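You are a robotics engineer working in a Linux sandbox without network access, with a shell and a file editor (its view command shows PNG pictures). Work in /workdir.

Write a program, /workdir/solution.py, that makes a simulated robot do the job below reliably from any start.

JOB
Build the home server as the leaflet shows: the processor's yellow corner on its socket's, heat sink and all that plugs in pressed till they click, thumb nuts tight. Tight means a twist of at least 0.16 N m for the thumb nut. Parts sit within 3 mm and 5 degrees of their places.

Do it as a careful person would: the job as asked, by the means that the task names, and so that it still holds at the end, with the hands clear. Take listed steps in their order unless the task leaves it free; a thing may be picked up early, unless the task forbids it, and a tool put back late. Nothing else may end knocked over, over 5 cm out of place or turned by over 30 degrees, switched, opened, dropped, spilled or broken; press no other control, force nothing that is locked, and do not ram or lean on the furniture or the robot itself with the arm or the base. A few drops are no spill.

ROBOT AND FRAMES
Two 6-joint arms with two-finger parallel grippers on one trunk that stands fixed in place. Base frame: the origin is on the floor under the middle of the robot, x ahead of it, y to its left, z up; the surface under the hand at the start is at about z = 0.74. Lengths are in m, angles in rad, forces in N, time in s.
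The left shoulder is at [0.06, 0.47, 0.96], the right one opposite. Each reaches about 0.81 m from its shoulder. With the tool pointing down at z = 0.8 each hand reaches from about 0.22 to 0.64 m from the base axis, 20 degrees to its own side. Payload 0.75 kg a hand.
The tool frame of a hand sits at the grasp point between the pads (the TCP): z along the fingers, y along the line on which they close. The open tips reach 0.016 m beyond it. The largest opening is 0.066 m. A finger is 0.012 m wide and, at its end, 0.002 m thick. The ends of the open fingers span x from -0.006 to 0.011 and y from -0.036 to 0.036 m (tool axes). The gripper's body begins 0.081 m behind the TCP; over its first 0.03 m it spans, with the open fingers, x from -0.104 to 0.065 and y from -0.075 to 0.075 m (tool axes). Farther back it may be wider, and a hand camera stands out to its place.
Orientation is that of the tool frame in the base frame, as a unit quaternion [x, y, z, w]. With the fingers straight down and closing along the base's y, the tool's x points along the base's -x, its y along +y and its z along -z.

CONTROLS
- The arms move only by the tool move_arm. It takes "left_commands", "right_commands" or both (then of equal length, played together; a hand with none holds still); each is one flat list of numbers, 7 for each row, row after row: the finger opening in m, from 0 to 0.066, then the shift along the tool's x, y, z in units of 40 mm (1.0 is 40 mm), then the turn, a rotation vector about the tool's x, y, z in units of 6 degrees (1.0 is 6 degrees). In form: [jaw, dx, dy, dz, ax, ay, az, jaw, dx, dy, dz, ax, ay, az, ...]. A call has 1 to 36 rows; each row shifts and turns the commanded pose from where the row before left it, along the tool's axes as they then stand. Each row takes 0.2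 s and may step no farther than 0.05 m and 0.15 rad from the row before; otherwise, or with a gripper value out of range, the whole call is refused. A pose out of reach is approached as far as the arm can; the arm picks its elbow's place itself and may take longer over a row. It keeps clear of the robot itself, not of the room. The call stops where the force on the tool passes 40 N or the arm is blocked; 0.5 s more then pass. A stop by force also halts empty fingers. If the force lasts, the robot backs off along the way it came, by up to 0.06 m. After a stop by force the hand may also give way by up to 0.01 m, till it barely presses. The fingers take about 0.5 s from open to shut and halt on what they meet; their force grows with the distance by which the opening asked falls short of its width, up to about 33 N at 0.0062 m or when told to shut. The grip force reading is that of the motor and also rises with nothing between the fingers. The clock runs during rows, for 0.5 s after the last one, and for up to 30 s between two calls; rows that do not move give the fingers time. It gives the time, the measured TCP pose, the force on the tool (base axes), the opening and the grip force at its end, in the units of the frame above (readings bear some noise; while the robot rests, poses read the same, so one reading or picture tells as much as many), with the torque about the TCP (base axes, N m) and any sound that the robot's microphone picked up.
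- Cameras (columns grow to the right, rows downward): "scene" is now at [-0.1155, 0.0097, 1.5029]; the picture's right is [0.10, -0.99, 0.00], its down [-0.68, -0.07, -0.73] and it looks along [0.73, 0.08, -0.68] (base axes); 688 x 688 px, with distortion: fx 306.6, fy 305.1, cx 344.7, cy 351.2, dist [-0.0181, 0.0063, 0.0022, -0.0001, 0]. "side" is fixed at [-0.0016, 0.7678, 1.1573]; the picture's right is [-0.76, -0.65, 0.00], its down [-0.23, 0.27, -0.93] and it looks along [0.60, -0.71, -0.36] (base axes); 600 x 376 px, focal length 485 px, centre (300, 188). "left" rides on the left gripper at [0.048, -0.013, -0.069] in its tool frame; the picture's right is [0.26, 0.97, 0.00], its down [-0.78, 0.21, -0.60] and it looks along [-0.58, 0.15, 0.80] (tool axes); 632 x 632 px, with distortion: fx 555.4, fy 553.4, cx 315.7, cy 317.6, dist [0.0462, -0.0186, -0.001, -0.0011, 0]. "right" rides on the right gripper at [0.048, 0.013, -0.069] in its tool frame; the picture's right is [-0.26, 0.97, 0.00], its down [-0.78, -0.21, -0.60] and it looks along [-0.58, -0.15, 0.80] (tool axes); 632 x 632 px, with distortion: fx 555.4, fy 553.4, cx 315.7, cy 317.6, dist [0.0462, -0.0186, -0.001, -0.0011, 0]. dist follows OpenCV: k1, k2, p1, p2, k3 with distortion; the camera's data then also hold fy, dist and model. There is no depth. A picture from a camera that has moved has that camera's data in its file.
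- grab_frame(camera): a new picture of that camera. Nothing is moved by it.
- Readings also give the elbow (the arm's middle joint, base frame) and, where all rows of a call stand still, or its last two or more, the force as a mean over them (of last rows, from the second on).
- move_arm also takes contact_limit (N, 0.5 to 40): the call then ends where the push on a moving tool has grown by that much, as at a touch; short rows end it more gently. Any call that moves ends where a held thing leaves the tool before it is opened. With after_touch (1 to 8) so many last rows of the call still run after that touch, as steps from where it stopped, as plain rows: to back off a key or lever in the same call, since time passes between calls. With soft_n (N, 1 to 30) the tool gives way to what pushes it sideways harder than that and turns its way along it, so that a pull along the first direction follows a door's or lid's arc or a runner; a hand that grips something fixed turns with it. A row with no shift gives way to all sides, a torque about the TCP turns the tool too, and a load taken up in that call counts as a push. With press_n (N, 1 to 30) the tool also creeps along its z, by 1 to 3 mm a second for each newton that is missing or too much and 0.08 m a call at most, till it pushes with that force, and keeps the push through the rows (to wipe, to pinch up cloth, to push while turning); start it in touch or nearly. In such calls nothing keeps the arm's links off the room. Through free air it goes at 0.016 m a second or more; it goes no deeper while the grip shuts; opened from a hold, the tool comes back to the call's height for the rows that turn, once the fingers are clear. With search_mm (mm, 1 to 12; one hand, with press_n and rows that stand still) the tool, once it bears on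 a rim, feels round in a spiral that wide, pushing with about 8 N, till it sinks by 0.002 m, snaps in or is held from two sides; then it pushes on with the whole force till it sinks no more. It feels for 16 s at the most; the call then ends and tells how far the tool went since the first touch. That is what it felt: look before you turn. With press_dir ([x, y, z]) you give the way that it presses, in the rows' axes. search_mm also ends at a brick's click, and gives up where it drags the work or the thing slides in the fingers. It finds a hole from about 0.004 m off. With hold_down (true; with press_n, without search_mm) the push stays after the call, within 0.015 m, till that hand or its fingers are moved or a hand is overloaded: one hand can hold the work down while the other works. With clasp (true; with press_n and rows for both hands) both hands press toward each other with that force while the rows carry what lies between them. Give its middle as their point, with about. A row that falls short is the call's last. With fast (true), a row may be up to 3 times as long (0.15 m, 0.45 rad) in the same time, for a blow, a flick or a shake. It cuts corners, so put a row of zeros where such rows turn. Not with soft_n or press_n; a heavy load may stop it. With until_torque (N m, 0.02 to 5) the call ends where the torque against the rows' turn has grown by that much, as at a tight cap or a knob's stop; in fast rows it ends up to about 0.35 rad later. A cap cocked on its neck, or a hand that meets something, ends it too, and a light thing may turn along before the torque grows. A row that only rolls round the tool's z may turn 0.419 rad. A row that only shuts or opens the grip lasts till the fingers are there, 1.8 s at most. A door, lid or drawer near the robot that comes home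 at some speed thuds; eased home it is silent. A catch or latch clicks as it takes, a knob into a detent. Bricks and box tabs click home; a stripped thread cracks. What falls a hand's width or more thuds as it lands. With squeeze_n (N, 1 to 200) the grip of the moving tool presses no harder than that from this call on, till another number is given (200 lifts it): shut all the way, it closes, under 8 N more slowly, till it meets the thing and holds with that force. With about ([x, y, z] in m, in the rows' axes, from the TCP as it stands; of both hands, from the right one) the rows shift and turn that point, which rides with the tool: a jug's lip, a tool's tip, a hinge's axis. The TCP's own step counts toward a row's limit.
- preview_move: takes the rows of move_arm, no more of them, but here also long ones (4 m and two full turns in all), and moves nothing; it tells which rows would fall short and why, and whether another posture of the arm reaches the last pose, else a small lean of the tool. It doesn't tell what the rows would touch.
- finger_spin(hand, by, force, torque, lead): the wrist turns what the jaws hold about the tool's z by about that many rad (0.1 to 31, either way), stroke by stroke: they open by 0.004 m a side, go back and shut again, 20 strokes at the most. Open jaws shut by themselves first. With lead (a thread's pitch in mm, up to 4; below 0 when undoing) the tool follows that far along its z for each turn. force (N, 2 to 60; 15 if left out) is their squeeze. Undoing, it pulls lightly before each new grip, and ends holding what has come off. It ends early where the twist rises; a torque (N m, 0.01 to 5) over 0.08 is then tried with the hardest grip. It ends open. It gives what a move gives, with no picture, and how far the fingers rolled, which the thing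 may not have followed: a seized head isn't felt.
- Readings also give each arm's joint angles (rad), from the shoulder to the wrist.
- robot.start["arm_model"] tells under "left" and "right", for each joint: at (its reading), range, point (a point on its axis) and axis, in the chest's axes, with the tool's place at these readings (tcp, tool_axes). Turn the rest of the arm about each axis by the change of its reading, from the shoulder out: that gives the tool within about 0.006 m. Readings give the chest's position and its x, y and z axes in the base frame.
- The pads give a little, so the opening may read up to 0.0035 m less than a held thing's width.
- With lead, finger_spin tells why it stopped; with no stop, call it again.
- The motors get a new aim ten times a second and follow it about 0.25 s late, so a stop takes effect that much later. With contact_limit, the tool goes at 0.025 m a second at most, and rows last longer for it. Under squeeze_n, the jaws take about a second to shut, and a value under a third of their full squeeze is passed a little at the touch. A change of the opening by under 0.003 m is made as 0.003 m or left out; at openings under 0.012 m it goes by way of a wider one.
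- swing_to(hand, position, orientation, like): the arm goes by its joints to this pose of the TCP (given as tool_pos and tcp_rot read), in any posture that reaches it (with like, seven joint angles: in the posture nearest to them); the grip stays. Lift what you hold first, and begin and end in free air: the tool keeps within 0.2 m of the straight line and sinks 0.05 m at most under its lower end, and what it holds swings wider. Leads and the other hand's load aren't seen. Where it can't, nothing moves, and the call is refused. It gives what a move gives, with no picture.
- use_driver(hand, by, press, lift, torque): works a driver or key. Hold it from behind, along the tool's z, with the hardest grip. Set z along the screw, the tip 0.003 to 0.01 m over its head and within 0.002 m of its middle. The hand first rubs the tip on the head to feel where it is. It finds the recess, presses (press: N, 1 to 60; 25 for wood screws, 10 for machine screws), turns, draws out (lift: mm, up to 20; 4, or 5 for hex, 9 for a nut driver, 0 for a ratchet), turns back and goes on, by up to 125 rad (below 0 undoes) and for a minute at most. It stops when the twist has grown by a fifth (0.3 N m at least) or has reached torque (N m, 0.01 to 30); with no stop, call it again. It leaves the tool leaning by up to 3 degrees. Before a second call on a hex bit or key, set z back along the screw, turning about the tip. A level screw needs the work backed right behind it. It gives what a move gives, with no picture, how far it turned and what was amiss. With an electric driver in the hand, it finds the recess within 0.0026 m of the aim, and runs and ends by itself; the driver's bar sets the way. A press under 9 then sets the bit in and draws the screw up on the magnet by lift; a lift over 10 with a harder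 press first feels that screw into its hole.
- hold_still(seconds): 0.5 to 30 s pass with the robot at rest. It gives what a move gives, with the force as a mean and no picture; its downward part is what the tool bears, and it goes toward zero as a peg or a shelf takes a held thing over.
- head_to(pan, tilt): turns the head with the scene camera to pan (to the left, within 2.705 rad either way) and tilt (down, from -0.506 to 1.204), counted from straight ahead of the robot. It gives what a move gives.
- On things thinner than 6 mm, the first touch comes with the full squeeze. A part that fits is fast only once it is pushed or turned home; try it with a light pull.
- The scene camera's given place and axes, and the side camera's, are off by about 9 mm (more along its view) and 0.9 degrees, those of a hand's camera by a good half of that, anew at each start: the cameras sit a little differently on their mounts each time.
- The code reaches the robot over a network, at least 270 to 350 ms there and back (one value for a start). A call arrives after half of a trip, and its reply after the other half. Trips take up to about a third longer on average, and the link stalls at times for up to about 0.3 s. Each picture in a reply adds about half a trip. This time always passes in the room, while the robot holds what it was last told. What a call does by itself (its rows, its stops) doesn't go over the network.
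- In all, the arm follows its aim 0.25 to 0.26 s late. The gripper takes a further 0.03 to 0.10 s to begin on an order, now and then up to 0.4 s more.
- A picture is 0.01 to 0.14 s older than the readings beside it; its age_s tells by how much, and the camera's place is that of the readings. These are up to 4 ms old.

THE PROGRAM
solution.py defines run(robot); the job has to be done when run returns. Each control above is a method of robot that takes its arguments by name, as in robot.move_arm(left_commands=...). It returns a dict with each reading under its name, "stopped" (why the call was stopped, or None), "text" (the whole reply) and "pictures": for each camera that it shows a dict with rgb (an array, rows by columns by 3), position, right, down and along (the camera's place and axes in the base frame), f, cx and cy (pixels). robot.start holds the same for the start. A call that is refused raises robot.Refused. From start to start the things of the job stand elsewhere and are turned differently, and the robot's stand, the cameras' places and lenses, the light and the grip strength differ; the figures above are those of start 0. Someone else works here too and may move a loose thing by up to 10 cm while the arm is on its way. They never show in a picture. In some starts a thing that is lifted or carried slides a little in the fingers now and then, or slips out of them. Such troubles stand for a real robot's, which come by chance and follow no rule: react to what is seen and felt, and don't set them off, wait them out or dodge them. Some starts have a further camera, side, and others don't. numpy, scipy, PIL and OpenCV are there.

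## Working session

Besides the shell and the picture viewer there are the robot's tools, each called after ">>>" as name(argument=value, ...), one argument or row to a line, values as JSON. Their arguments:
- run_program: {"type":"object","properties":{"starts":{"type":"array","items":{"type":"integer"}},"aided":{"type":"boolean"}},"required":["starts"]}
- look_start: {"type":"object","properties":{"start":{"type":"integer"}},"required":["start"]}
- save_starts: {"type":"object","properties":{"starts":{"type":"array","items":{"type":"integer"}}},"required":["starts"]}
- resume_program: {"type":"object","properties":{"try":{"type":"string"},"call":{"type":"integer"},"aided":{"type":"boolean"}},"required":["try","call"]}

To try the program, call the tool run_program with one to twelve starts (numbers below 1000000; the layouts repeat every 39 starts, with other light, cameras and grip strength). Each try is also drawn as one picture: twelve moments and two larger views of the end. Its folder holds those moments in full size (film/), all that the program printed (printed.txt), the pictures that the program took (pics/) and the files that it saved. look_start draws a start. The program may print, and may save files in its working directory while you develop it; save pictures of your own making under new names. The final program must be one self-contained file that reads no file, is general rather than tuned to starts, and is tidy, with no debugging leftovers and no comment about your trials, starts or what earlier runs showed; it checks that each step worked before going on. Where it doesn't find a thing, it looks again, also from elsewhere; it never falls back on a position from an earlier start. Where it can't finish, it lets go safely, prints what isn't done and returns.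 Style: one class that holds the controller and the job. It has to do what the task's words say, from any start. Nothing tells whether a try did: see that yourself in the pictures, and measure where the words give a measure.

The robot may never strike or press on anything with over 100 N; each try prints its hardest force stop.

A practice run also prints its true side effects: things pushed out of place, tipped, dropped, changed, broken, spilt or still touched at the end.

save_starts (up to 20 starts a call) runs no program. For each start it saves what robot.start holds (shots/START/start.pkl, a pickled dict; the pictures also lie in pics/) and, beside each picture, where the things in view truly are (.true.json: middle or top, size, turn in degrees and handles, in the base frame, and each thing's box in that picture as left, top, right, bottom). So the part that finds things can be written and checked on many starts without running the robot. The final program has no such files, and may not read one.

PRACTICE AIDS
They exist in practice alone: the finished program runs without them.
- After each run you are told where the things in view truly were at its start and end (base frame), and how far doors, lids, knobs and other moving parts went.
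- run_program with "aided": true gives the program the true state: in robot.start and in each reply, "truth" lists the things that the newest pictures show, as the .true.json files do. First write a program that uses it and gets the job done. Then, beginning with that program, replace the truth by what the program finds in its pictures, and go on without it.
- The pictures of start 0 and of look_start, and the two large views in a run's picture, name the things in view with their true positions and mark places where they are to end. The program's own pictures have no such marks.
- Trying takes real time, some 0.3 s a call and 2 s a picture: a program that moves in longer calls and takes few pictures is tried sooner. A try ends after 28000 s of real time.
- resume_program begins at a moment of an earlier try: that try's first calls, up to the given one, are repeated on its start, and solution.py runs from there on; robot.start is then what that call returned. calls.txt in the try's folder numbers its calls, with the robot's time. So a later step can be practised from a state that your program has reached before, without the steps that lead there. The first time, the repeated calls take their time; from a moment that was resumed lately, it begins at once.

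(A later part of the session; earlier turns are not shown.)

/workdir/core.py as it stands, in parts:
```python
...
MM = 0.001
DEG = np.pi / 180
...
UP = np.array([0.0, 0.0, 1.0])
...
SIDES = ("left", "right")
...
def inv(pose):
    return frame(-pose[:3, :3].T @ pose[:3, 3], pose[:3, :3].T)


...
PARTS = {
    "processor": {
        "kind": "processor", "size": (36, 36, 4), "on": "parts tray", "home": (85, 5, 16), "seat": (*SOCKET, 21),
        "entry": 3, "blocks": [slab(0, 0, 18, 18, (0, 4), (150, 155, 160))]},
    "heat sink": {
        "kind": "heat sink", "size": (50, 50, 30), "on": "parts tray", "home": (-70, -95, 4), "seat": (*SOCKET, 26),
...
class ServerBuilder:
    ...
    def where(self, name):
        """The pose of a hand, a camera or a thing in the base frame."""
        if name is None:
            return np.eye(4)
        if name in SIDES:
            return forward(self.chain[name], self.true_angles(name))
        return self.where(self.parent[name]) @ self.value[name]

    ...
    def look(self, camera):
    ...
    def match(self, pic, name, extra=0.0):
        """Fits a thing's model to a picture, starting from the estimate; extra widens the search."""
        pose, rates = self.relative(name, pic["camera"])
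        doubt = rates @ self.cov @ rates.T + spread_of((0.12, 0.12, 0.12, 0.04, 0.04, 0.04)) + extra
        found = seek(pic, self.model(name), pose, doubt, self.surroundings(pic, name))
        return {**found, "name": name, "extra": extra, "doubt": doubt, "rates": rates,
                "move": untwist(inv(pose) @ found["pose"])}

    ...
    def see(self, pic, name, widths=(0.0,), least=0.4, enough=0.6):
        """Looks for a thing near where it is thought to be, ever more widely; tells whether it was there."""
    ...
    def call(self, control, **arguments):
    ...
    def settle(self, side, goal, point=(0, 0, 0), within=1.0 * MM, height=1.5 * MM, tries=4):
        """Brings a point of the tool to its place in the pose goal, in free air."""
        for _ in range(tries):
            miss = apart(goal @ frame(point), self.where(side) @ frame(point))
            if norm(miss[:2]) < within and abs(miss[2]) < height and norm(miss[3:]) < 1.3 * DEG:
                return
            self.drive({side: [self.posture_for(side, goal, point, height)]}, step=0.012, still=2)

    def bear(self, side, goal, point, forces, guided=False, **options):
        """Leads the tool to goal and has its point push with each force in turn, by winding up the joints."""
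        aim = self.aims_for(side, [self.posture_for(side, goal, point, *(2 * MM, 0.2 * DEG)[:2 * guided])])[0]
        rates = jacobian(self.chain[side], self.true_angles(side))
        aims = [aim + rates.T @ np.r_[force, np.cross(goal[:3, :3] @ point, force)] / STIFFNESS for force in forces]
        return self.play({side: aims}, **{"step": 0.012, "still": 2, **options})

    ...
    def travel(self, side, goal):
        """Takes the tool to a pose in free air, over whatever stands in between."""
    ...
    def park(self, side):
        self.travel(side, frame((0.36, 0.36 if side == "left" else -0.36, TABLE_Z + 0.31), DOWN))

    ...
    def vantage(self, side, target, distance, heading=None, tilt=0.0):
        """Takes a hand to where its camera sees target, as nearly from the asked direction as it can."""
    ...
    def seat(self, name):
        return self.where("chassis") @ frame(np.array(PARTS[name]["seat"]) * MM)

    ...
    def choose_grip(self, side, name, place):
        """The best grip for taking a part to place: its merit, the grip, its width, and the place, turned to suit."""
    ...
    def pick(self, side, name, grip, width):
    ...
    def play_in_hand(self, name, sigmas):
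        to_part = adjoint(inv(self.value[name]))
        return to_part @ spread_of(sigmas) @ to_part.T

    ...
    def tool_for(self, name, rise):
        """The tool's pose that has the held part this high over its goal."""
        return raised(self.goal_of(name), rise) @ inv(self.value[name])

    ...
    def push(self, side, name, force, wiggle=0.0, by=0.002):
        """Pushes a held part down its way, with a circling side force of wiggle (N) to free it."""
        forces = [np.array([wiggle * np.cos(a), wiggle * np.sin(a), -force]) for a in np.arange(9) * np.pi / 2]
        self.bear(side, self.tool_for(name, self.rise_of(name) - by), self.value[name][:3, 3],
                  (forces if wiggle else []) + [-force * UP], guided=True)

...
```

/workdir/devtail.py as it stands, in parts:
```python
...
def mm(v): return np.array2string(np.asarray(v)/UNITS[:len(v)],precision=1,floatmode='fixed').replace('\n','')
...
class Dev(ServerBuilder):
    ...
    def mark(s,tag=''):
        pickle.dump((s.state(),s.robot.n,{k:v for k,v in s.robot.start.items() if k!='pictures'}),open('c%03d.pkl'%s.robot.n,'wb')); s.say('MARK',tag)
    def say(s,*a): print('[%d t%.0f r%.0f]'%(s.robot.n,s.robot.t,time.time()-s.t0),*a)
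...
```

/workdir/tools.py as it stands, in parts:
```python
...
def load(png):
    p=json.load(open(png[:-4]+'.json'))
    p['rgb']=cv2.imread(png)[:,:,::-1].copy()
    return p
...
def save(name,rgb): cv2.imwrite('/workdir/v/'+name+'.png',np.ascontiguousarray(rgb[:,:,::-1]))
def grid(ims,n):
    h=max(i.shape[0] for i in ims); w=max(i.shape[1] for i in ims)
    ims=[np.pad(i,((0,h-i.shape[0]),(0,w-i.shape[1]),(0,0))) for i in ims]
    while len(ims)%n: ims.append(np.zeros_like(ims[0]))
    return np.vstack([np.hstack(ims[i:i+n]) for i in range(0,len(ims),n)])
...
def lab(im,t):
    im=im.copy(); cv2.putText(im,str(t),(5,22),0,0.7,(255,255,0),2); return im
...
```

```bash
cd /workdir && cat src/60_parts.py; echo ------; cat devtail.py; echo ------; cat build.py; echo -----; cat e3.py; echo -----; cat e5.py; echo -----; cat e6.py; echo ----; cat tools.py; cat ed.py; cat pr.sh
```

```text
    # ------------------------------------------------------------ taking and fitting a part

    def seat(self, name):
        return self.where("chassis") @ frame(np.array(PARTS[name]["seat"]) * MM)

    def merit(self, side, poses, room):
        """How well the tool can pass through these poses; below 0 if it cannot."""
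        postures = [self.solve(side, pose) for pose in poses]
        if any(angles is None for angles in postures):
            return -9.0
        ease = min(ease_of(self.chain[side], angles) for angles in postures)
        twisted = max(0.1 * abs(angles[3]) + 0.02 * abs(angles[5]) for angles in postures)
        space = min(room(pose) for pose in poses)
        return min(ease, 0.7) - twisted + min(space, 0.012) / 0.012 if space > 0.002 else space / 0.004 - 1.5

    def choose_grip(self, side, name, place):
        """The best grip for taking a part to place: its merit, the grip, its width, and the place, turned to suit."""
        kind, entry = PARTS[name]["kind"], PARTS[name]["entry"] * MM
        points = self.obstacles(ignore=(name,))
        if kind == "processor":
            points = points[points[:, 2] > TABLE_Z + 0.027]
        rises = (0.04 * (kind == "tube"), entry / 2, entry + 0.012)
        start, options = self.where(name), []
        for grip, width, cost in grips_of(name):
            room = self.clearance(side, points, width + 0.009)
            taking = [(self.merit(side, (pose, raised(pose, 0.03), pose @ frame((0, 0, -0.04))), room), turn)
                      for turn in turns_of(name) for pose in [start @ turn @ grip]]
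            putting = [(self.merit(side, [raised(place @ turn @ grip, rise) for rise in rises], room), turn)
                       for turn in turns_of(name)]
            (take, first), (put, second) = (max(ways, key=lambda way: way[0]) for ways in (taking, putting))
            options.append((min(take, put) + 0.2 * max(take, put) - cost, min(take, put),
                            first @ grip, width, place @ second @ inv(first)))
        return max(options, key=lambda option: option[0])[1:]

    def pick(self, side, name, grip, width):
        self.jaw[side] = width + 0.012
        support = self.parent[name]
        for back in (0.06, 0.05, 0.04):
            standoff = self.where(name) @ grip @ frame((0, 0, -back))
            if self.solve(side, standoff) is not None:
                break
        self.travel(side, standoff)
        pic = self.look(side)
        self.see(pic, support, [spread_of((1.5, 1.5, 0, 0, 0, 0.4))])
        self.see(pic, name, [spread_of((s, s, 0, 0, 0, s)) for s in (0.3, 3)])
        goal = self.where(name) @ grip
        self.settle(side, goal @ frame((0, 0, -0.032)), within=2 * MM, height=4 * MM)
        fine = PARTS[name]["kind"] in ("processor", "nut")
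        self.glide(side, raised(goal, fine * 0.003))
        self.settle(side, goal, within=1.5 * MM, height=0.7 * MM if fine else 2 * MM)
        self.set_jaw(side, 0)
        self.take(side, name, grip)
        self.lift(side, 0.028, step=0.008)

    def take(self, side, name, grip):
        """Notes a part as held: the pads centre and square it, but leave it free to slide between them."""
        error = untwist(inv(self.where(side)) @ self.where(name) @ grip) * [1, 0, 1, 0, 1, 0]
        self.believe(name, twist(error) @ inv(grip), 0, side)
        self.loosen(name, self.play_in_hand(name, (0.7, 0.3, 0.7, 0.4, 0.6, 0.6)))
        self.nested.discard(name)
        self.held[side] = name

    def play_in_hand(self, name, sigmas):
        to_part = adjoint(inv(self.value[name]))
        return to_part @ spread_of(sigmas) @ to_part.T

    def goal_of(self, name):
        return self.where("chassis") @ self.bound[name]

    def tool_for(self, name, rise):
        """The tool's pose that has the held part this high over its goal."""
        return raised(self.goal_of(name), rise) @ inv(self.value[name])

    def rise_of(self, name):
        return self.where(name)[2, 3] - self.goal_of(name)[2, 3]

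    def watch(self, side):
        """Takes an idle hand to where it is out of the way and sees the chassis from its side."""
        chassis = self.where("chassis")
        heading = yaw_of(chassis) + (0 if side == "left" else np.pi)
        self.vantage(side, chassis[:3, 3] + 0.06 * UP, 0.42, heading, 30 * DEG)

    def line_up(self, side, name):
        entry, point = PARTS[name]["entry"] * MM, self.value[name][:3, 3]
        slides = [self.play_in_hand(name, (s, 0.05, s, 0.05, s, 0.05)) for s in (0.2, 3)]
        from_aside = PARTS[name]["kind"] in ("card", "tube", "cover")
        for rise in (0.006, 0.004):
            pic = self.look(side)
            self.see(pic, "chassis")
            if from_aside:
                pic = self.look(other(side))
                self.see(pic, "chassis")
            self.see(pic, name, slides, enough=1)
            self.settle(side, self.tool_for(name, entry + rise), point, within=rise / 4, height=2.5 * MM)

    def push(self, side, name, force, wiggle=0.0, by=0.002):
        """Pushes a held part down its way, with a circling side force of wiggle (N) to free it."""
        forces = [np.array([wiggle * np.cos(a), wiggle * np.sin(a), -force]) for a in np.arange(9) * np.pi / 2]
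        self.bear(side, self.tool_for(name, self.rise_of(name) - by), self.value[name][:3, 3],
                  (forces if wiggle else []) + [-force * UP], guided=True)

    def enter(self, side, name):
        entry = PARTS[name]["entry"] * MM
        self.bear(side, self.tool_for(name, entry - 0.004), self.value[name][:3, 3], [0 * UP], step=0.004)
        for force, wiggle in ((4, 0), (4, 2)):
            if self.rise_of(name) < max(entry - 0.003, 0.002):
                return True
            self.push(side, name, force, wiggle)
        return self.rise_of(name) < max(entry - 0.003, 0.002)

    def press_home(self, side, name):
        """Pushes a held part straight down, ever harder, till it clicks."""
        self.heard = ""
        for _ in range(4):
            if self.rise_of(name) > 0.009:
                self.push(side, name, 3, by=min(self.rise_of(name) - 0.004, 0.015))
        for force, wiggle in ((10, 0), (18, 0), (25, 0), (25, 3), (31, 0)):
            self.push(side, name, force, wiggle)
            if "snap" in self.heard:
                return True
        return False

    def let_go(self, side, name, width):
        self.relax(side)
        self.set_jaw(side, width + 0.008)
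        self.held[side] = None
        self.believe(name, self.bound[name], spread_of((1, 1, 2, 1, 1, 1)), "chassis")
        self.lift(side, 0.035)
------
import pickle, time, sys, traceback
sys.path.insert(0,'/workdir')
np.set_printoptions(suppress=True,precision=1,linewidth=200)
def mm(v): return np.array2string(np.asarray(v)/UNITS[:len(v)],precision=1,floatmode='fixed').replace('\n','')
class Spy:
    def __init__(s,r): s.r=r; s.start=r.start; s.Refused=r.Refused; s.n=0; s.truth=r.start.get('truth'); s.log=[]; s.t=0
    def __getattr__(s,k):
        f=getattr(s.r,k)
        def g(**a):
            s.n+=1; r=f(**a)
            if r.get('truth'): s.truth=r['truth']
            if 't' in r: s.t=r['t']
            s.last={x:y for x,y in r.items() if x not in('pictures','truth')}
            s.log.append((k,a,s.last))
            known=('stopped','text','t','truth','pictures','taken','chest position','chest axes','head pan, tilt','stops so far')
            odd={x:y for x,y in r.items() if x not in known and not x.endswith(('_tool_pos','_tcp_rot','_force','_moment','_finger_gap','_joint angles','_elbow','mean force')) and 'joints allow' not in x}
            if odd or r.get('stopped'): print('   !call',s.n,k,r.get('stopped') and r['stopped'][:110],odd)
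            return r
        return g
class Dev(ServerBuilder):
    verbose=True; keep=True
    def __init__(s,robot):
        s.np=0; s.t0=time.time(); s.pic=None
        if 'RESUME' in globals():
            s.robot=Spy(robot); st,n,s.robot.start=pickle.load(open(RESUME,'rb')); s.__dict__.update(st); s.robot.n=n; s.cache={}; s.note(robot.start)
        else: super().__init__(Spy(robot))
    def mark(s,tag=''):
        pickle.dump((s.state(),s.robot.n,{k:v for k,v in s.robot.start.items() if k!='pictures'}),open('c%03d.pkl'%s.robot.n,'wb')); s.say('MARK',tag)
    def say(s,*a): print('[%d t%.0f r%.0f]'%(s.robot.n,s.robot.t,time.time()-s.t0),*a)
    def state(s): return {k:v for k,v in s.__dict__.items() if k not in('robot','cache','pic','t0')}
    def look(s,camera):
        pic=super().look(camera); s.np+=1; pic['n']=s.np
        pic['show']=(255*(pic['rgb']/255.)**0.65).astype(np.uint8)
        if s.keep: pickle.dump(({k:v for k,v in pic.items() if k not in('show',)},s.state(),s.robot.truth),open('p%03d.pkl'%s.np,'wb'))
        cv2.imwrite('o%03d.jpg'%s.np,pic['show'][:,:,::-1])
        return pic
    def match(s,pic,name,extra=0.0):
        f=super().match(pic,name,extra)
        if s.verbose: s.say(' pic',pic['n'],pic['camera'][:5],name,'share %.2f count %d'%(f['share'],f['count']),'move',mm(f['move']),'sd',mm(np.sqrt(np.diag(np.linalg.inv(np.linalg.inv(f['doubt'])+f['info'])))))
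        if 'edges' in f:
            for (u,v),h in zip(pixels(pic,carry(f['pose'],f['edges']['points'])),f['hit']): cv2.circle(pic['show'],(int(u*16),int(v*16)),12,(0,255,255) if h>0.4 else (255,0,0),-1,cv2.LINE_AA,4)
            cv2.imwrite('o%03d.jpg'%pic['n'],pic['show'][:,:,::-1])
        return f
    def settle(s,side,goal,*a,**k):
        n=s.robot.n; e=apart(goal,s.where(side)); r=super().settle(side,goal,*a,**k)
        if s.verbose: s.say(' settle',s.robot.n-n,mm(e),'->',mm(apart(goal,s.where(side))))
        return r
    def bear(s,side,pose,point,force,**k):
        r=super().bear(side,pose,point,force,**k); force=force[0]
        if s.verbose: s.say(' bear',np.asarray(force),'F',np.array(r.get(side+'_mean force')),'M',r[side+'_moment'],s.rel(s.held[side]) if s.held[side] else mm(apart(s.where(side),pose)))
        return r
    def travel(s,side,goal):
        t=time.time(); r=super().travel(side,goal)
        if s.risk>0.15: s.say(' TRAVEL risk %.2f'%s.risk)
        return r
    def true(s,name,truth=None):
        return [t for t in (truth or s.robot.start['truth']) if t['name']==name]
    def cheat(s):
        T=s.robot.start['truth']; c=s.true('server chassis')[0]; flat=spread_of((6,6,1.5,0.05,0.05,2))
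        s.believe('chassis',lying(*c['centre'][:2],c['yaw']*DEG),flat)
        c=s.true('processor')[0]; s.believe('parts tray',lying(*c['centre'][:2],c['yaw']*DEG)@frame((-0.085,-0.005,0)),flat)
        P=np.array(sorted([t['centre'][:2] for t in s.true('spacer tube')],key=lambda p:-p[1]))
        c=s.true('clear cover')[0]
        s.believe('cover tray',lying(*c['centre'][:2],(wrap(c['yaw']*DEG+np.pi/2,np.pi)-np.pi/2))@frame((0,0.04,0)),flat)
        for n,p in PARTS.items():
            s.believe(n,frame(np.array(p['home'])*MM),spread_of((.4,.4,.2,.2,.2,.4)),p['on'])
            if n!='clear cover': s.nested.add(n)
    def calib(s):
        for side in SIDES:
            sd=np.sqrt(np.diag(s.cov)); print(side,'joints',s.value[side+' joints']/DEG,'sd',np.round(sd[s.index[side+' joints']]/DEG,2).tolist(),'eye',mm(s.value[side+' camera'][:3,3]),'sd',mm(sd[s.index[side+' camera']]))
    def end(s): pickle.dump(s.robot.log,open('log.pkl','wb')); s.say('end')
def run(robot):
    d=Dev(robot)
    try: experiment(d)
    except Exception: traceback.print_exc(file=sys.stdout)
    d.end()
def _rel(s,name): return mm(untwist(inv(s.seat(name))@s.where(name)@inv(frame(axes=s.bound[name][:3,:3]))))
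Dev.rel=_rel
def _st(s,side,tag,name=None): s.say(tag,'F',s.force[side],'gap %.1f'%(s.gap[side]*1000),s.rel(name) if name else '')
Dev.st=_st
def _warm(d,right=True):
    d.cheat()
    for side,y in(('right',-0.36),('left',0.36)): d.travel(side,frame((0.36,y,1.05),DOWN))
    for side,views in (('right',[('cover tray',0.33,60,0),('cover tray',0.25,-60,0),('cover tray',0.25,20,35),('chassis',0.25,60,20)]),
                       ('left',[('parts tray',0.33,-20,0),('parts tray',0.25,80,0),('parts tray',0.25,-110,0),('parts tray',0.25,-30,35),('chassis',0.28,-45,5)])):
        for name,dist,h,t in views:
            if d.vantage(side,d.where(name)[:3,3]+UP*0.03,dist,h*DEG,t*DEG): d.see(d.look(side),name)
        d.learn_friction(side); print(d.slack[side]*1000)
        d.travel(side,frame((0.36,0.36*(1 if side=='left' else -1),1.05),DOWN))
    d.calib()
Dev.warm=_warm
def _truth(s,name):
    T=s.robot.truth or []; ch=[t for t in T if t['name']=='server chassis']
    key={'first memory module':'memory module','second memory module':'memory module'}.get(name,name)
    for t in T:
        if t['name']==key or (key.startswith(t['name'])): print('   truth',t['name'],t['centre'],t['yaw'],t['tilt'],'in chassis',mm(carry(inv(lying(*ch[0]['centre'][:2],ch[0]['yaw']*DEG)),t['centre'])) if ch else '')
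Dev.tr=_truth
------
import sys,glob
s=''.join(open(f).read() for f in sorted(glob.glob('/workdir/src/*.py')))
open('/workdir/core.py','w').write(s)
if len(sys.argv)>1 and sys.argv[1]!='final':
    s+='\n\n'+open('/workdir/devtail.py').read()+'\n\n'+open('/workdir/'+sys.argv[1]).read()
if len(sys.argv)>2: s+='\nRESUME=%r\n'%glob.glob('/workdir/runs/%03d_*/c%03d.pkl'%(int(sys.argv[2]),int(sys.argv[3])))[0]
if len(sys.argv)>1: open('/workdir/solution.py','w').write(s); compile(s,'solution.py','exec')
-----
def experiment(d):
    if 'RESUME' not in globals(): d.warm()
    side='left'; d.watch('right')
    for name in list(PARTS)[:11]:
        if name in d.fitted: continue
        d.mark(name)
        m,grip,w=d.choose_grip(side,name); d.say('==',name,'merit %.2f'%m,'grip',mm(grip[:3,3]),grip[:3,2],grip[:3,0])
        if m<-5: continue
        d.pick(side,name,grip,w); d.st(side,'picked')
        if d.gap[side]<0.001: break
        d.travel(side,d.tool_for(name,PARTS[name]['entry']*MM+0.014))
        for k in range(3):
            d.line_up(side,name); d.st(side,'lined',name); d.tr(name)
            if d.enter(side,name): break
            d.say('NOT IN'); d.glide(side,d.tool_for(name,PARTS[name]['entry']*MM+0.012))
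        else: break
        if name!='processor': ok=d.press_home(side,name)
        d.let_go(side,name,w); d.st(side,'left',name)
        p=d.look('right'); d.see(p,'chassis'); d.match(p,name)
        d.tr(name)
        d.fitted.add(name); d.nested.add(name)
    d.mark('done'); print(d.slack['left']*1000)
-----
def experiment(d):
    if 'RESUME' not in globals(): d.warm()
    side='right'
    for k in (0,2,1,3):
        name='spacer tube %d'%(k+1)
        if name in d.fitted: continue
        d.mark(name)
        m,grip,w,place=d.choose_grip(side,name,d.seat(name)); d.say('==',name,'merit %.2f'%m,'grip',mm(grip[:3,3]),'tilt %.0f'%(np.arccos(-grip[2,2])/DEG))
        d.bound[name]=inv(d.where('chassis'))@place
        if m<-5: continue
        d.pick(side,name,grip,w); d.st(side,'picked')
        if d.gap[side]<0.001: break
        d.travel(side,d.tool_for(name,PARTS[name]['entry']*MM+0.014))
        y=d.where(side)[:3,1]; y=y*np.sign(-y[1])
        print(d.vantage('left',d.where(name)[:3,3]+UP*0.01,0.25,np.arctan2(y[1],y[0]),40*DEG))
        for k in range(3):
            d.line_up(side,name); d.st(side,'lined',name); d.tr(name)
            if d.enter(side,name): break
            d.say('NOT IN'); d.glide(side,d.tool_for(name,PARTS[name]['entry']*MM+0.012))
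        else: break
        p=d.look('left'); d.see(p,'chassis'); d.match(p,name,d.play_in_hand(name,(1,.3,1,.3,1,.3)))
        d.glide(side,d.tool_for(name,0.02),step=0.01); d.st(side,'down',name)
        d.let_go(side,name,w); d.st(side,'left',name)
        p=d.look('left'); d.see(p,'chassis'); d.match(p,name)
        d.tr(name)
        d.fitted.add(name); d.nested.add(name); d.park('left')
    d.mark('done')
-----
def experiment(d):
    side='right'; name='clear cover'
    m,grip,w,place=d.choose_grip(side,name,d.seat(name)); d.say('==',name,'merit %.2f'%m,'grip',mm(grip[:3,3]),'tilt %.0f'%(np.arccos(-grip[2,2])/DEG))
    d.bound[name]=inv(d.where('chassis'))@place
    d.vantage(side,d.where(name)[:3,3],0.33,0,0); p=d.look(side); d.see(p,'cover tray'); d.see(p,name,[spread_of((3,3,0,0,0,2))])
    d.pick(side,name,grip,w); d.st(side,'picked')
    d.travel(side,d.tool_for(name,PARTS[name]['entry']*MM+0.014))
    print(d.vantage('left',d.where(name)[:3,3],0.36,-60*DEG,20*DEG)); d.mark('over')
    for k in range(3):
        d.line_up(side,name); d.st(side,'lined',name); d.tr(name)
        if d.enter(side,name): break
        d.say('NOT IN'); d.glide(side,d.tool_for(name,PARTS[name]['entry']*MM+0.012))
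    else: return
    p=d.look('left'); d.see(p,'chassis'); d.match(p,name,d.play_in_hand(name,(1,.3,1,.3,1,.3)))
    d.push(side,name,3,by=d.rise_of(name)); d.push(side,name,6)
    d.let_go(side,name,w); d.st(side,'left',name)
    p=d.look('left'); d.see(p,'chassis'); d.match(p,name)
    d.tr(name)
    d.fitted.add(name)
    d.mark('done')
----
import numpy as np, cv2, json, pickle, glob, os
def load(png):
    p=json.load(open(png[:-4]+'.json'))
    p['rgb']=cv2.imread(png)[:,:,::-1].copy()
    return p
def camT(p):
    Rm=np.c_[p['right'],p['down'],p['along']]
    u,_,vt=np.linalg.svd(Rm)
    T=np.eye(4); T[:3,:3]=u@vt; T[:3,3]=p['position']; return T
def proj(p,P,T=None):
    T=camT(p) if T is None else T
    Q=(np.asarray(P,float)-T[:3,3])@T[:3,:3]
    x=Q[...,0]/Q[...,2]; y=Q[...,1]/Q[...,2]
    k1,k2,p1,p2,k3=p.get('dist',[0]*5)
    r2=x*x+y*y; s=1+r2*(k1+r2*(k2+r2*k3))
    xd=x*s+2*p1*x*y+p2*(r2+2*x*x); yd=y*s+p1*(r2+2*y*y)+2*p2*x*y
    return np.stack([p['f']*xd+p['cx'],p.get('fy',p['f'])*yd+p['cy']],-1)
def rays(p,uv):
    K=np.array([[p['f'],0,p['cx']],[0,p.get('fy',p['f']),p['cy']],[0,0,1]])
    n=cv2.undistortPoints(np.asarray(uv,float).reshape(-1,1,2),K,np.array(p.get('dist',[0]*5),float)).reshape(-1,2)
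    return np.c_[n,np.ones(len(n))]
def onplane(p,uv,z,T=None):
    T=camT(p) if T is None else T
    d=rays(p,uv)@T[:3,:3].T
    return T[:3,3]+d*((z-T[2,3])/d[:,2])[:,None]
def top(p,z,x0,x1,y0,y1,res,T=None):
    xs=np.arange(x1,x0,-res); ys=np.arange(y1,y0,-res)
    X,Y=np.meshgrid(xs,ys,indexing='ij')
    uv=proj(p,np.stack([X,Y,np.full_like(X,z)],-1),T).astype(np.float32)
    return cv2.remap(p['rgb'],uv[...,0],uv[...,1],cv2.INTER_CUBIC)
def save(name,rgb): cv2.imwrite('/workdir/v/'+name+'.png',np.ascontiguousarray(rgb[:,:,::-1]))
def grid(ims,n):
    h=max(i.shape[0] for i in ims); w=max(i.shape[1] for i in ims)
    ims=[np.pad(i,((0,h-i.shape[0]),(0,w-i.shape[1]),(0,0))) for i in ims]
    while len(ims)%n: ims.append(np.zeros_like(ims[0]))
    return np.vstack([np.hstack(ims[i:i+n]) for i in range(0,len(ims),n)])
def pk(run,n): return pickle.load(open(glob.glob(f'/workdir/runs/{run:03d}_*/p{n:03d}.pkl')[0],'rb'))
def lab(im,t):
    im=im.copy(); cv2.putText(im,str(t),(5,22),0,0.7,(255,255,0),2); return im
def bright(im,g=0.7): return (255*(im/255.)**g).astype(np.uint8)
def crop(im,x,y,w,h,k,g=0.5):
    c=cv2.resize(bright(im[y:y+h,x:x+w],g),None,fx=k,fy=k,interpolation=cv2.INTER_CUBIC)
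    for u in range((x+19)//20*20,x+w,20): cv2.putText(c,str(u),(int((u-x+.5)*k),10),0,0.35,(255,255,0)); cv2.line(c,(int((u-x+.5)*k),0),(int((u-x+.5)*k),14),(255,255,0))
    for v in range((y+19)//20*20,y+h,20): cv2.putText(c,str(v),(0,int((v-y+.5)*k)),0,0.35,(255,255,0)); cv2.line(c,(0,int((v-y+.5)*k)),(14,int((v-y+.5)*k)),(255,255,0))
    return c
def plan(p,T,z,x0,x1,y0,y1,res=0.25,g=0.6,step=10):
    """view of plane z (mm, body frame; T = camera in body) with a mm grid"""
    xs=np.arange(x0,x1,res); ys=np.arange(y1,y0,-res)
    X,Y=np.meshgrid(xs,ys)
    uv=proj(p,np.stack([X,Y,np.full_like(X,z)],-1)/1000,T).astype(np.float32)
    im=bright(cv2.remap(p['rgb'],uv[...,0],uv[...,1],cv2.INTER_CUBIC),g)
    for x in range(int(np.ceil(x0/step))*step,int(x1),step):
        u=int(round((x-x0)/res)); cv2.putText(im,str(x),(u-8,10),0,0.33,(255,255,0))
        for y in range(int(np.ceil(y0/step))*step,int(y1),step):
            v=int(round((y1-y)/res)); cv2.drawMarker(im,(u,v),(255,0,0),0,3)
    for y in range(int(np.ceil(y0/step))*step,int(y1),step): cv2.putText(im,str(y),(0,int(round((y1-y)/res))+3),0,0.33,(255,255,0))
    return im
def restore(run,n):
    import core
    pic,st,T=pk(run,n); d=core.ServerBuilder.__new__(core.ServerBuilder); d.__dict__.update(st); d.cache={}
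    return d,pic,T
def scatter(sets,title='',w=520,h=380):
    im=np.full((h,w,3),255,np.uint8); X=np.concatenate([s[0] for s in sets]); Y=np.concatenate([s[1] for s in sets])
    x0,x1,y0,y1=X.min(),X.max()+1e-9,Y.min(),Y.max()+1e-9
    px=lambda x:int(45+(x-x0)/(x1-x0)*(w-60)); py=lambda y:int(h-25-(y-y0)/(y1-y0)*(h-50))
    for v in np.linspace(x0,x1,6): cv2.line(im,(px(v),0),(px(v),h),(220,)*3); cv2.putText(im,'%.3g'%v,(px(v)-15,h-8),0,0.4,(0,0,0))
    for v in np.linspace(y0,y1,6): cv2.line(im,(0,py(v)),(w,py(v)),(220,)*3); cv2.putText(im,'%.3g'%v,(2,py(v)),0,0.4,(0,0,0))
    for xs,ys,c in sets:
        for x,y in zip(xs,ys): cv2.circle(im,(px(x),py(y)),3,c,-1)
    cv2.putText(im,title,(w//2,15),0,0.5,(0,0,0)); return im
def overlay(p,f,g=0.6,k=1):
    import core
    im=cv2.resize(bright(p['rgb'],g),None,fx=k,fy=k,interpolation=cv2.INTER_CUBIC)
    if 'edges' in f:
        for (u,v),h in zip((core.pixels(p,core.carry(f['pose'],f['edges']['points']))+0.5)*k-0.5,f['hit']): cv2.circle(im,(int(u*16),int(v*16)),14,(0,255,255) if h>0.4 else (255,0,0),-1,cv2.LINE_AA,4)
    return im
def around(p,f,k=2,g=0.6,m=20,size=None):
    import core
    uv=core.pixels(p,core.carry(f['pose'],f['edges']['points'])); a=np.maximum(uv.min(0)-m,0).astype(int); b=(uv.max(0)+m).astype(int)
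    if size: k=size/(b-a).max()
    return overlay(p,f,g,k)[int(a[1]*k):int(b[1]*k),int(a[0]*k):int(b[0]*k)]
def wire(p,blocks,pose,k=4,g=0.6,m=15,size=None,color=(0,255,255)):
    import core, itertools
    segs=[]
    for b in blocks:
        if b['round']:
            c=(b['low']+b['high'])/2; r=(b['high']-b['low'])[0]/2; a=np.linspace(0,2*np.pi,25)
            for z in (b['low'][2],b['high'][2]): segs.append(np.c_[c[0]+r*np.cos(a),c[1]+r*np.sin(a),np.full(25,z)])
        else:
            C=np.array(list(itertools.product(*zip(b['low'],b['high']))))
            segs+=[np.linspace(C[i],C[j],5) for i in range(8) for j in range(i) if bin(i^j).count('1')==1]
    U=[core.pixels(p,core.carry(pose,s/1000)) for s in segs]; A=np.concatenate(U); h,w=p['rgb'].shape[:2]
    a=np.clip(A.min(0)-m,0,[w-40,h-40]).astype(int); b=np.clip(A.max(0)+m,a+30,[w,h]).astype(int)
    if size: k=size/(b-a).max()
    im=cv2.resize(bright(p['rgb'][a[1]:b[1],a[0]:b[0]],g),None,fx=k,fy=k,interpolation=cv2.INTER_CUBIC); raw=im.copy()
    for u in U: cv2.polylines(im,[(((u-a+0.5)*k-0.5)*16).astype(np.int32)],False,color,1,cv2.LINE_AA,4)
    return im,raw
def sub(f,a,b,n=1):
    f=f if '.' in f else {'g':'src/10_geom.py','a':'src/20_arm.py','m':'src/30_models.py','v':'src/40_vision.py','c':'src/50_class.py','p':'src/60_parts.py'}[f]
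    s=open(f).read(); assert s.count(a)>=1,(f,a); assert n==0 or s.count(a)==1,('many',a); open(f,'w').write(s.replace(a,b))
def redef(f,name,new):
    """replace the function/method called name"""
    import re
    f=f if '.' in f else {'g':'src/10_geom.py','a':'src/20_arm.py','m':'src/30_models.py','v':'src/40_vision.py','c':'src/50_class.py','p':'src/60_parts.py'}[f]
    L=open(f).read().split('\n'); i=[k for k,l in enumerate(L) if re.match(r'\s*def %s\('%name,l)]; assert len(i)==1,(name,i); i=i[0]
    ind=len(L[i])-len(L[i].lstrip()); j=i+1
    while j<len(L) and (not L[j].strip() or len(L[j])-len(L[j].lstrip())>ind): j+=1
    while not L[j-1].strip(): j-=1
    L[i:j]=new.strip('\n').split('\n') if new.strip() else []
    if not new.strip():
        while i<len(L)-1 and not L[i].strip(): del L[i]
    open(f,'w').write('\n'.join(L))
#!/bin/bash
# pr.sh RUN [from-pattern] [exclude-pattern]
f=$(ls -d runs/$(printf %03d $1)_*)/printed.txt
sed -n "/${2:-.}/,\$p" $f | grep -v "${3:-zzzz}" | sed 's/ sd \[.*//; s/ M \[[^]]*\]//; s/  */ /g' | cut -c1-170
```

View /workdir/start0/pics/000_scene.png

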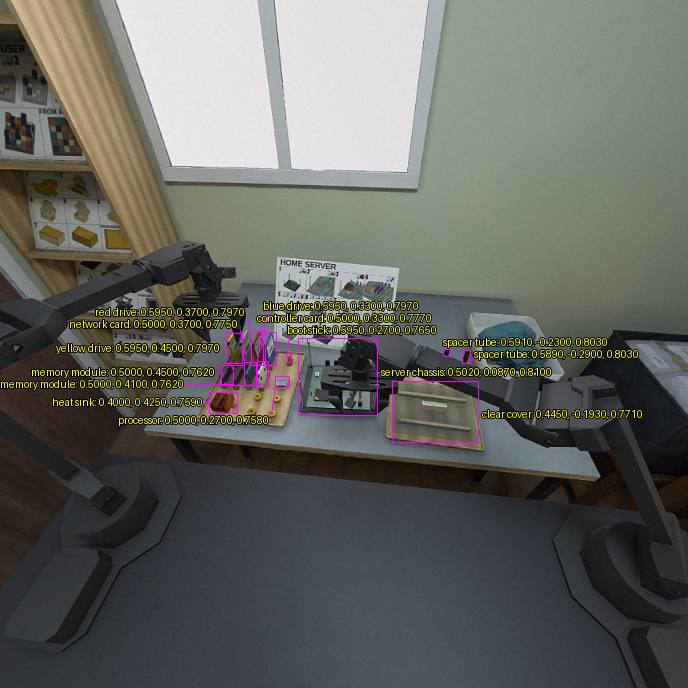

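```bash
cd /workdir && cat > e7.py <<'EOF'
def experiment(d):
    side='left'; name='thumb nut 3'
    d.park('right')
    d.mark('parked')
    m,grip,w,place=d.choose_grip(side,name,d.seat(name)); d.say('==',name,'merit %.2f'%m,'grip',mm(grip[:3,3]),'tilt %.0f'%(np.arccos(-grip[2,2])/DEG))
    d.bound[name]=inv(d.where('chassis'))@place
    d.pick(side,name,grip,w); d.st(side,'picked')
    d.travel(side,d.tool_for(name,PARTS[name]['entry']*MM+0.014))
    print(d.vantage('right',d.where(name)[:3,3]-UP*0.02,0.3,100*DEG,40*DEG)); d.mark('over')
    point=d.value[name][:3,3]
    slides = [d.play_in_hand(name, (s, 0.05, s, 0.05, s, 0.05)) for s in (0.2, 3)]
    for rise in (0.008,0.004):
        for cam in SIDES:
            p=d.look(cam); d.see(p,'chassis',least=0.3); d.see(p,'clear cover',least=0.3); d.see(p,name,slides)
        d.settle(side,d.tool_for(name,0.010+rise),point,within=rise/4,height=2.5*MM)
    d.st(side,'lined',name); d.mark('lined')
    d.bear(side, d.tool_for(name, 0.007), point, [0 * UP], step=0.004)
    d.push(side,name,3); d.push(side,name,3,1.5)
    p=d.look('right'); d.see(p,'chassis',least=0.3); d.match(p,name,slides[0]); d.tr(name)
    d.mark('on')
    for k in range(3):
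        r=d.call('finger_spin',hand=side,by=6.3,force=10,lead=1.0,torque=0.25); print(r['text'][:900])
        d.st(side,'spun'); print(mm(d.where(side)[:3,3]-d.seat(name)[:3,3]))
        p=d.look('right'); d.tr(name); p=d.look('left')
EOF
python3 build.py e7.py 19 186; ls runs; tail -3 runs/019*/calls.txt
```

```text
003_start0
004_start35
005_start35
006_start35
007_start35
008_start7
009_start7
010_start7
011_start7
012_start7
013_start7
014_start7
015_start7
016_start7
017_start7
018_start35
019_start35
184 391.9 s move_arm
185 394.4 s move_arm
186 394.7 s grab_frame
```

>>> resume_program(
  try="019_start35",
  call=186,
  aided=true,
)

```text
start 35: the program ran to its end; ended at 642 s after 31 calls; force stops 0; side effects: server cover is still touched; server nut is still touched; picture: runs/020_start35/film.png
truly, at the start (base frame, m): server chassis middle [0.404, -0.019, 0.81], turned -89.0 degrees; processor middle [0.4, 0.17, 0.758], turned -90.0 degrees; spacer tube middle [0.505, -0.212, 0.803], turned -90.0 degrees; spacer tube middle [0.505, -0.272, 0.803], turned -90.0 degrees; spacer tube middle [0.505, -0.332, 0.803], turned -90.0 degrees; spacer tube middle [0.506, -0.392, 0.803], turned -90.0 degrees; clear cover middle [0.357, -0.302, 0.771], turned -90.0 degrees; heat sink middle [0.3, 0.325, 0.759], turned -90.0 degrees; memory module middle [0.4, 0.35, 0.762], turned -90.0 degrees; memory module middle [0.4, 0.31, 0.762], turned -90.0 degrees; boot stick middle [0.495, 0.17, 0.765], turned -90.0 degrees; network card middle [0.4, 0.27, 0.775], turned -90.0 degrees; controller card middle [0.4, 0.23, 0.777], turned -90.0 degrees; red drive middle [0.495, 0.27, 0.797], turned -90.0 degrees; yellow drive middle [0.495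, 0.35, 0.797], turned -90.0 degrees; blue drive middle [0.495, 0.23, 0.797], turned -90.0 degrees
truly, at the end (base frame, m): server chassis middle [0.405, -0.019, 0.81], turned -89.0 degrees; processor middle [0.4, 0.17, 0.758], turned -90.0 degrees; spacer tube middle [0.484, 0.084, 0.807], turned 2.0 degrees; spacer tube middle [0.489, -0.12, 0.807], turned -107.0 degrees; spacer tube middle [0.321, 0.081, 0.807], turned -76.0 degrees; spacer tube middle [0.325, -0.123, 0.807], turned -18.0 degrees; clear cover middle [0.405, -0.02, 0.879], turned -89.0 degrees; heat sink middle [0.3, 0.325, 0.759], turned -90.0 degrees; memory module middle [0.4, 0.35, 0.762], turned -90.0 degrees; memory module middle [0.4, 0.31, 0.762], turned -90.0 degrees; boot stick middle [0.495, 0.17, 0.765], turned -90.0 degrees; network card middle [0.4, 0.27, 0.775], turned -90.0 degrees; controller card middle [0.4, 0.23, 0.777], turned -90.0 degrees; red drive middle [0.495, 0.27, 0.797], turned -90.0 degrees; yellow drive middle [0.495, 0.35, 0.797], turned -90.0 degrees; blue drive middle [0.495, 0.23, 0.797], turned -90.0 degrees
 [0.01, 0.03, -0.02]
right_finger_gap: 0.0205
right_grip_force: 0.1
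right_joint angles: [0.691, 0.199, 0.0, 1.693, 0.719, 1.005, -1.356]
right_elbow: [0.1511, -0.3951, 1.2421]
chest position: [-0.0001, -0.0001, 0.96]
chest axes: [[1.0, 0.0, 0.0], [0.0, 1.0, 0.0], [0.0, 0.0, 1.0]]
head pan, tilt: [-0.066, 0.794]
fingers rolled: 3.526
strokes: 4
stopped: the twist at the wrist rose to 
[209 t520 r64] spun F [ 1.5 -1.5  0.6] gap 66.0 
[-1.9 -1.0 19.7]
   !call 212 finger_spin the grip shut on nothing {'fingers rolled': 2.758, 'strokes': 2}
t: 596.8
left_tool_pos: [0.3219, 0.0849, 0.8876]
left_tcp_rot: [0.906, -0.422, -0.028, -0.001]
left_force: [1.1, 4.2, -2.6]
left_moment: [0.0, -0.23, 0.0]
left_finger_gap: 0.0254
left_grip_force: 3.3
left_joint angles: [0.963, 0.499, 0.0, 1.44, 0.028, 1.253, -3.061]
left_elbow: [0.1721, 0.3089, 1.1952]
right_tool_pos: [0.3464, -0.0884, 0.9933]
right_tcp_rot: [0.715, -0.612, -0.264, -0.212]
right_force: [0.3, -0.4, 0.6]
right_moment: [-0.02, 0.02, 0.0]
right_finger_gap: 0.0205
right_grip_force: 0.2
right_joint angles: [0.691, 0.199, 0.0, 1.693, 0.719, 1.005, -1.356]
right_elbow: [0.1511, -0.3951, 1.2421]
chest position: [-0.0001, -0.0001, 0.96]
chest axes: [[1.0, 0.0, 0.0], [0.0, 1.0, 0.0], [0.0, 0.0, 1.0]]
head pan, tilt: [-0.066, 0.794]
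fingers rolled: 2.758
strokes: 2
stopped: the grip shut on nothing
[212 t597 r100] spun F [ 1.1  4.2 -2.6] gap 25.4 
[-0.7 -0.9 17.0]
   !call 215 finger_spin the grip shut on nothing {'fingers rolled': 0.0, 'strokes': 0}
t: 640.9
left_tool_pos: [0.3166, 0.0859, 0.8874]
left_tcp_rot: [0.901, -0.432, -0.042, -0.017]
left_force: [-3.4, 4.3, 1.6]
left_mean force: [-3.29, 4.93, 2.34]
left_moment: [-0.06, -0.05, -0.06]
left_finger_gap: 0.031
left_grip_force: 8.1
left_joint angles: [0.977, 0.513, 0.0, 1.417, 0.012, 1.3, -3.065]
left_elbow: [0.171, 0.3051, 1.1921]
right_tool_pos: [0.3464, -0.0884, 0.9932]
right_tcp_rot: [0.715, -0.612, -0.264, -0.212]
right_force: [0.0, -0.7, 0.5]
right_mean force: [-0.05, -0.06, 0.0]
right_moment: [0.0, -0.02, -0.01]
right_finger_gap: 0.0205
right_grip_force: 0.0
right_joint angles: [0.691, 0.199, 0.0, 1.693, 0.719, 1.005, -1.356]
right_elbow: [0.1511, -0.3951, 1.2421]
chest position: [-0.0002, 0.0, 0.96]
chest axes: [[1.0, 0.0, 0.0001], [0.0, 1.0, -0.0001], [-0.0001, 0.0001, 1.0]]
head pan, tilt: [-0.066, 0.794]
fingers rolled: 0.0
strokes: 0
stopped: the grip shut on nothing
[215 t641 r125] spun F [-3.4  4.3  1.6] gap 31.0 
[-5.9  0.1 16.7]
[217 t641 r127] end
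```

```bash
cd /workdir && ./pr.sh 20 . '^right_\|^left_\|^chest\|^head' ; python3 - <<'EOF'
import pickle
L=pickle.load(open('/workdir/runs/020_start35/log.pkl','rb'))
for k,a,r in L:
    if k=='finger_spin': print(r['t'], r['stopped'], {x:y for x,y in r.items() if x.startswith('left') or x in('fingers rolled','strokes')})
EOF
ls runs/020_start35
```

```text
[187 t399 r1] MARK parked
[187 t399 r2] == thumb nut 3 merit 0.90 grip [ 0.0 0.0 18.5] tilt 0
[189 t403 r4] pic 54 left parts tray share 0.68 count 155 move [ 0.9 -0.5 0.5 0.0 -0.0 -0.0]
[189 t403 r4] pic 54 left thumb nut 3 share 0.63 count 60 move [-0.0 0.0 0.1 0.0 -0.0 -0.0]
[191 t407 r5] settle 2 [ 1.2 1.0 -30.9 0.3 0.5 0.3] -> [ 0.4 -1.3 0.7 0.3 0.1 -0.4]
[193 t410 r6] settle 1 [-0.8 0.7 -3.4 0.2 -0.0 -0.2] -> [-0.6 0.5 0.2 0.1 -0.1 0.2]
[195 t414 r8] picked F [-0.1 1.1 -7. ] gap 23.2 
True
[197 t424 r14] MARK over
[198 t424 r15] pic 55 left chassis share 0.50 count 235 move [ 0.4 -0.3 0.0 0.0 -0.0 -0.0]
[198 t424 r15] pic 55 left clear cover share 0.67 count 106 move [ 0.8 -1.7 0.6 2.5 0.5 -0.2]
[198 t424 r15] pic 55 left thumb nut 3 share 0.47 count 27 move [ 1.5 1.4 -0.5 1.4 -0.3 0.4]
[198 t424 r15] pic 55 left thumb nut 3 share 0.49 count 28 move [ 1.8 1.5 -0.7 1.9 -1.8 0.1]
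[199 t424 r17] pic 56 right chassis share 0.61 count 70 move [-0.9 0.6 0.4 0.1 0.0 0.1]
[199 t424 r17] pic 56 right clear cover share 0.50 count 134 move [ 0.3 -0.1 -0.2 -1.6 -0.4 -0.3]
[199 t424 r17] pic 56 right thumb nut 3 share 0.40 count 27 move [-0.3 -0.4 0.7 -0.2 -0.0 0.0]
[199 t424 r17] pic 56 right thumb nut 3 share 0.43 count 28 move [-0.6 -0.7 0.6 -0.4 -0.1 -0.3]
[200 t428 r18] settle 1 [-2.2 1.3 -1.7 0.2 1.2 -0.1] -> [ 0.2 1.1 -1.1 -0.5 0.5 0.0]
[201 t428 r19] pic 57 left chassis share 0.50 count 225 move [ 0.3 -0.2 -0.3 -0.0 -0.0 -0.0]
[201 t428 r19] pic 57 left clear cover share 0.59 count 80 move [ 0.0 -0.4 0.2 0.1 -0.0 0.0]
[201 t428 r19] pic 57 left thumb nut 3 share 0.49 count 29 move [ 0.1 0.0 -0.0 0.1 -0.1 -0.0]
[201 t428 r19] pic 57 left thumb nut 3 share 0.51 count 30 move [ 0.5 0.6 -0.6 1.0 -1.1 1.1]
[202 t428 r20] pic 58 right chassis share 0.64 count 71 move [-0.5 0.1 0.1 0.0 0.0 0.1]
[202 t428 r20] pic 58 right clear cover share 0.48 count 130 move [ 0.2 0.3 -0.3 -0.1 0.0 -0.1]
[202 t428 r20] pic 58 right thumb nut 3 share 0.39 count 24 move [ 0.0 0.0 0.0 -0.0 0.0 -0.0]
[202 t428 r20] pic 58 right thumb nut 3 share 0.40 count 24 move [ 0.2 0.1 0.1 -0.1 0.2 0.7]
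[204 t433 r22] settle 2 [-0.2 0.8 -5.1 -0.4 0.6 0.0] -> [ 0.4 0.7 1.0 -1.0 0.2 0.0]
[204 t433 r22] lined F [-3.4 6.7 1.3] gap 23.2 [ 0.4 -0.4 13.1 0.3 0.9 -0.0]
[204 t433 r22] MARK lined
[205 t434 r23] bear [0. 0. 0.] F [-4.1 6.3 0.4] [ 0.3 -0.6 6.8 0.0 1.5 0.1]
[206 t436 r24] bear [-0. -0. -3.] F [ 5.9 -10. 3. ] [ 0.4 -0.4 6.8 0.3 0.0 0.1]
[207 t439 r28] bear [ 1.5 0. -3. ] F [ 8.2 -12.7 0.3] [ 0.4 -0.6 6.6 0.0 -0.5 0.1]
[208 t439 r29] pic 59 right chassis share 0.66 count 60 move [-0.4 0.0 0.1 0.0 -0.0 0.0]
[208 t439 r29] pic 59 right thumb nut 3 share 0.37 count 24 move [-0.0 0.7 0.2 0.1 -0.0 0.0]
[208 t439 r29] MARK on
 !call 209 finger_spin the twist at the wrist rose to the torque asked for {'fingers rolled': 3.526, 'strokes': 4}
t: 519.5
fingers rolled: 3.526
strokes: 4
stopped: the twist at the wrist rose to 
[209 t520 r64] spun F [ 1.5 -1.5 0.6] gap 66.0 
[-1.9 -1.0 19.7]
 !call 212 finger_spin the grip shut on nothing {'fingers rolled': 2.758, 'strokes': 2}
t: 596.8
fingers rolled: 2.758
strokes: 2
stopped: the grip shut on nothing
[212 t597 r100] spun F [ 1.1 4.2 -2.6] gap 25.4 
[-0.7 -0.9 17.0]
 !call 215 finger_spin the grip shut on nothing {'fingers rolled': 0.0, 'strokes': 0}
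t: 640.9
fingers rolled: 0.0
strokes: 0
stopped: the grip shut on nothing
[215 t641 r125] spun F [-3.4 4.3 1.6] gap 31.0 
[-5.9 0.1 16.7]
[217 t641 r127] end
519.5 the twist at the wrist rose to the torque asked for {'left_tool_pos': [0.3207, 0.0847, 0.8903], 'left_tcp_rot': [0.966, 0.256, -0.023, -0.015], 'left_force': [1.5, -1.5, 0.6], 'left_mean force': [1.31, -1.24, 0.12], 'left_moment': [-0.04, 0.07, -0.02], 'left_finger_gap': 0.066, 'left_grip_force': 0.0, 'left_joint angles': [0.962, 0.489, 0.0, 1.449, 0.033, 1.248, -1.674], 'left_elbow': [0.1708, 0.3109, 1.1969], 'fingers rolled': 3.526, 'strokes': 4}
596.8 the grip shut on nothing {'left_tool_pos': [0.3219, 0.0849, 0.8876], 'left_tcp_rot': [0.906, -0.422, -0.028, -0.001], 'left_force': [1.1, 4.2, -2.6], 'left_moment': [0.0, -0.23, 0.0], 'left_finger_gap': 0.0254, 'left_grip_force': 3.3, 'left_joint angles': [0.963, 0.499, 0.0, 1.44, 0.028, 1.253, -3.061], 'left_elbow': [0.1721, 0.3089, 1.1952], 'fingers rolled': 2.758, 'strokes': 2}
640.9 the grip shut on nothing {'left_tool_pos': [0.3166, 0.0859, 0.8874], 'left_tcp_rot': [0.901, -0.432, -0.042, -0.017], 'left_force': [-3.4, 4.3, 1.6], 'left_mean force': [-3.29, 4.93, 2.34], 'left_moment': [-0.06, -0.05, -0.06], 'left_finger_gap': 0.031, 'left_grip_force': 8.1, 'left_joint angles': [0.977, 0.513, 0.0, 1.417, 0.012, 1.3, -3.065], 'left_elbow': [0.171, 0.3051, 1.1921], 'fingers rolled': 0.0, 'strokes': 0}
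c187.pkl
c197.pkl
c204.pkl
c208.pkl
calls.txt
film
film.png
log.pkl
o054.jpg
o055.jpg
o056.jpg
o057.jpg
o058.jpg
o059.jpg
o060.jpg
o061.jpg
o062.jpg
o063.jpg
o064.jpg
o065.jpg
p054.pkl
p055.pkl
p056.pkl
p057.pkl
p058.pkl
p059.pkl
p060.pkl
p061.pkl
p062.pkl
p063.pkl
p064.pkl
p065.pkl
pics
printed.txt
solution.py
```

```bash
cd /workdir && python3 - <<'EOF'
from tools import *
ims=[lab(cv2.imread('runs/020_start35/o%03d.jpg'%n)[:,:,::-1],n) for n in (57,58,59,60,61,64)]
save('a',grid(ims,3))
EOF
```

```text
(no output)
```

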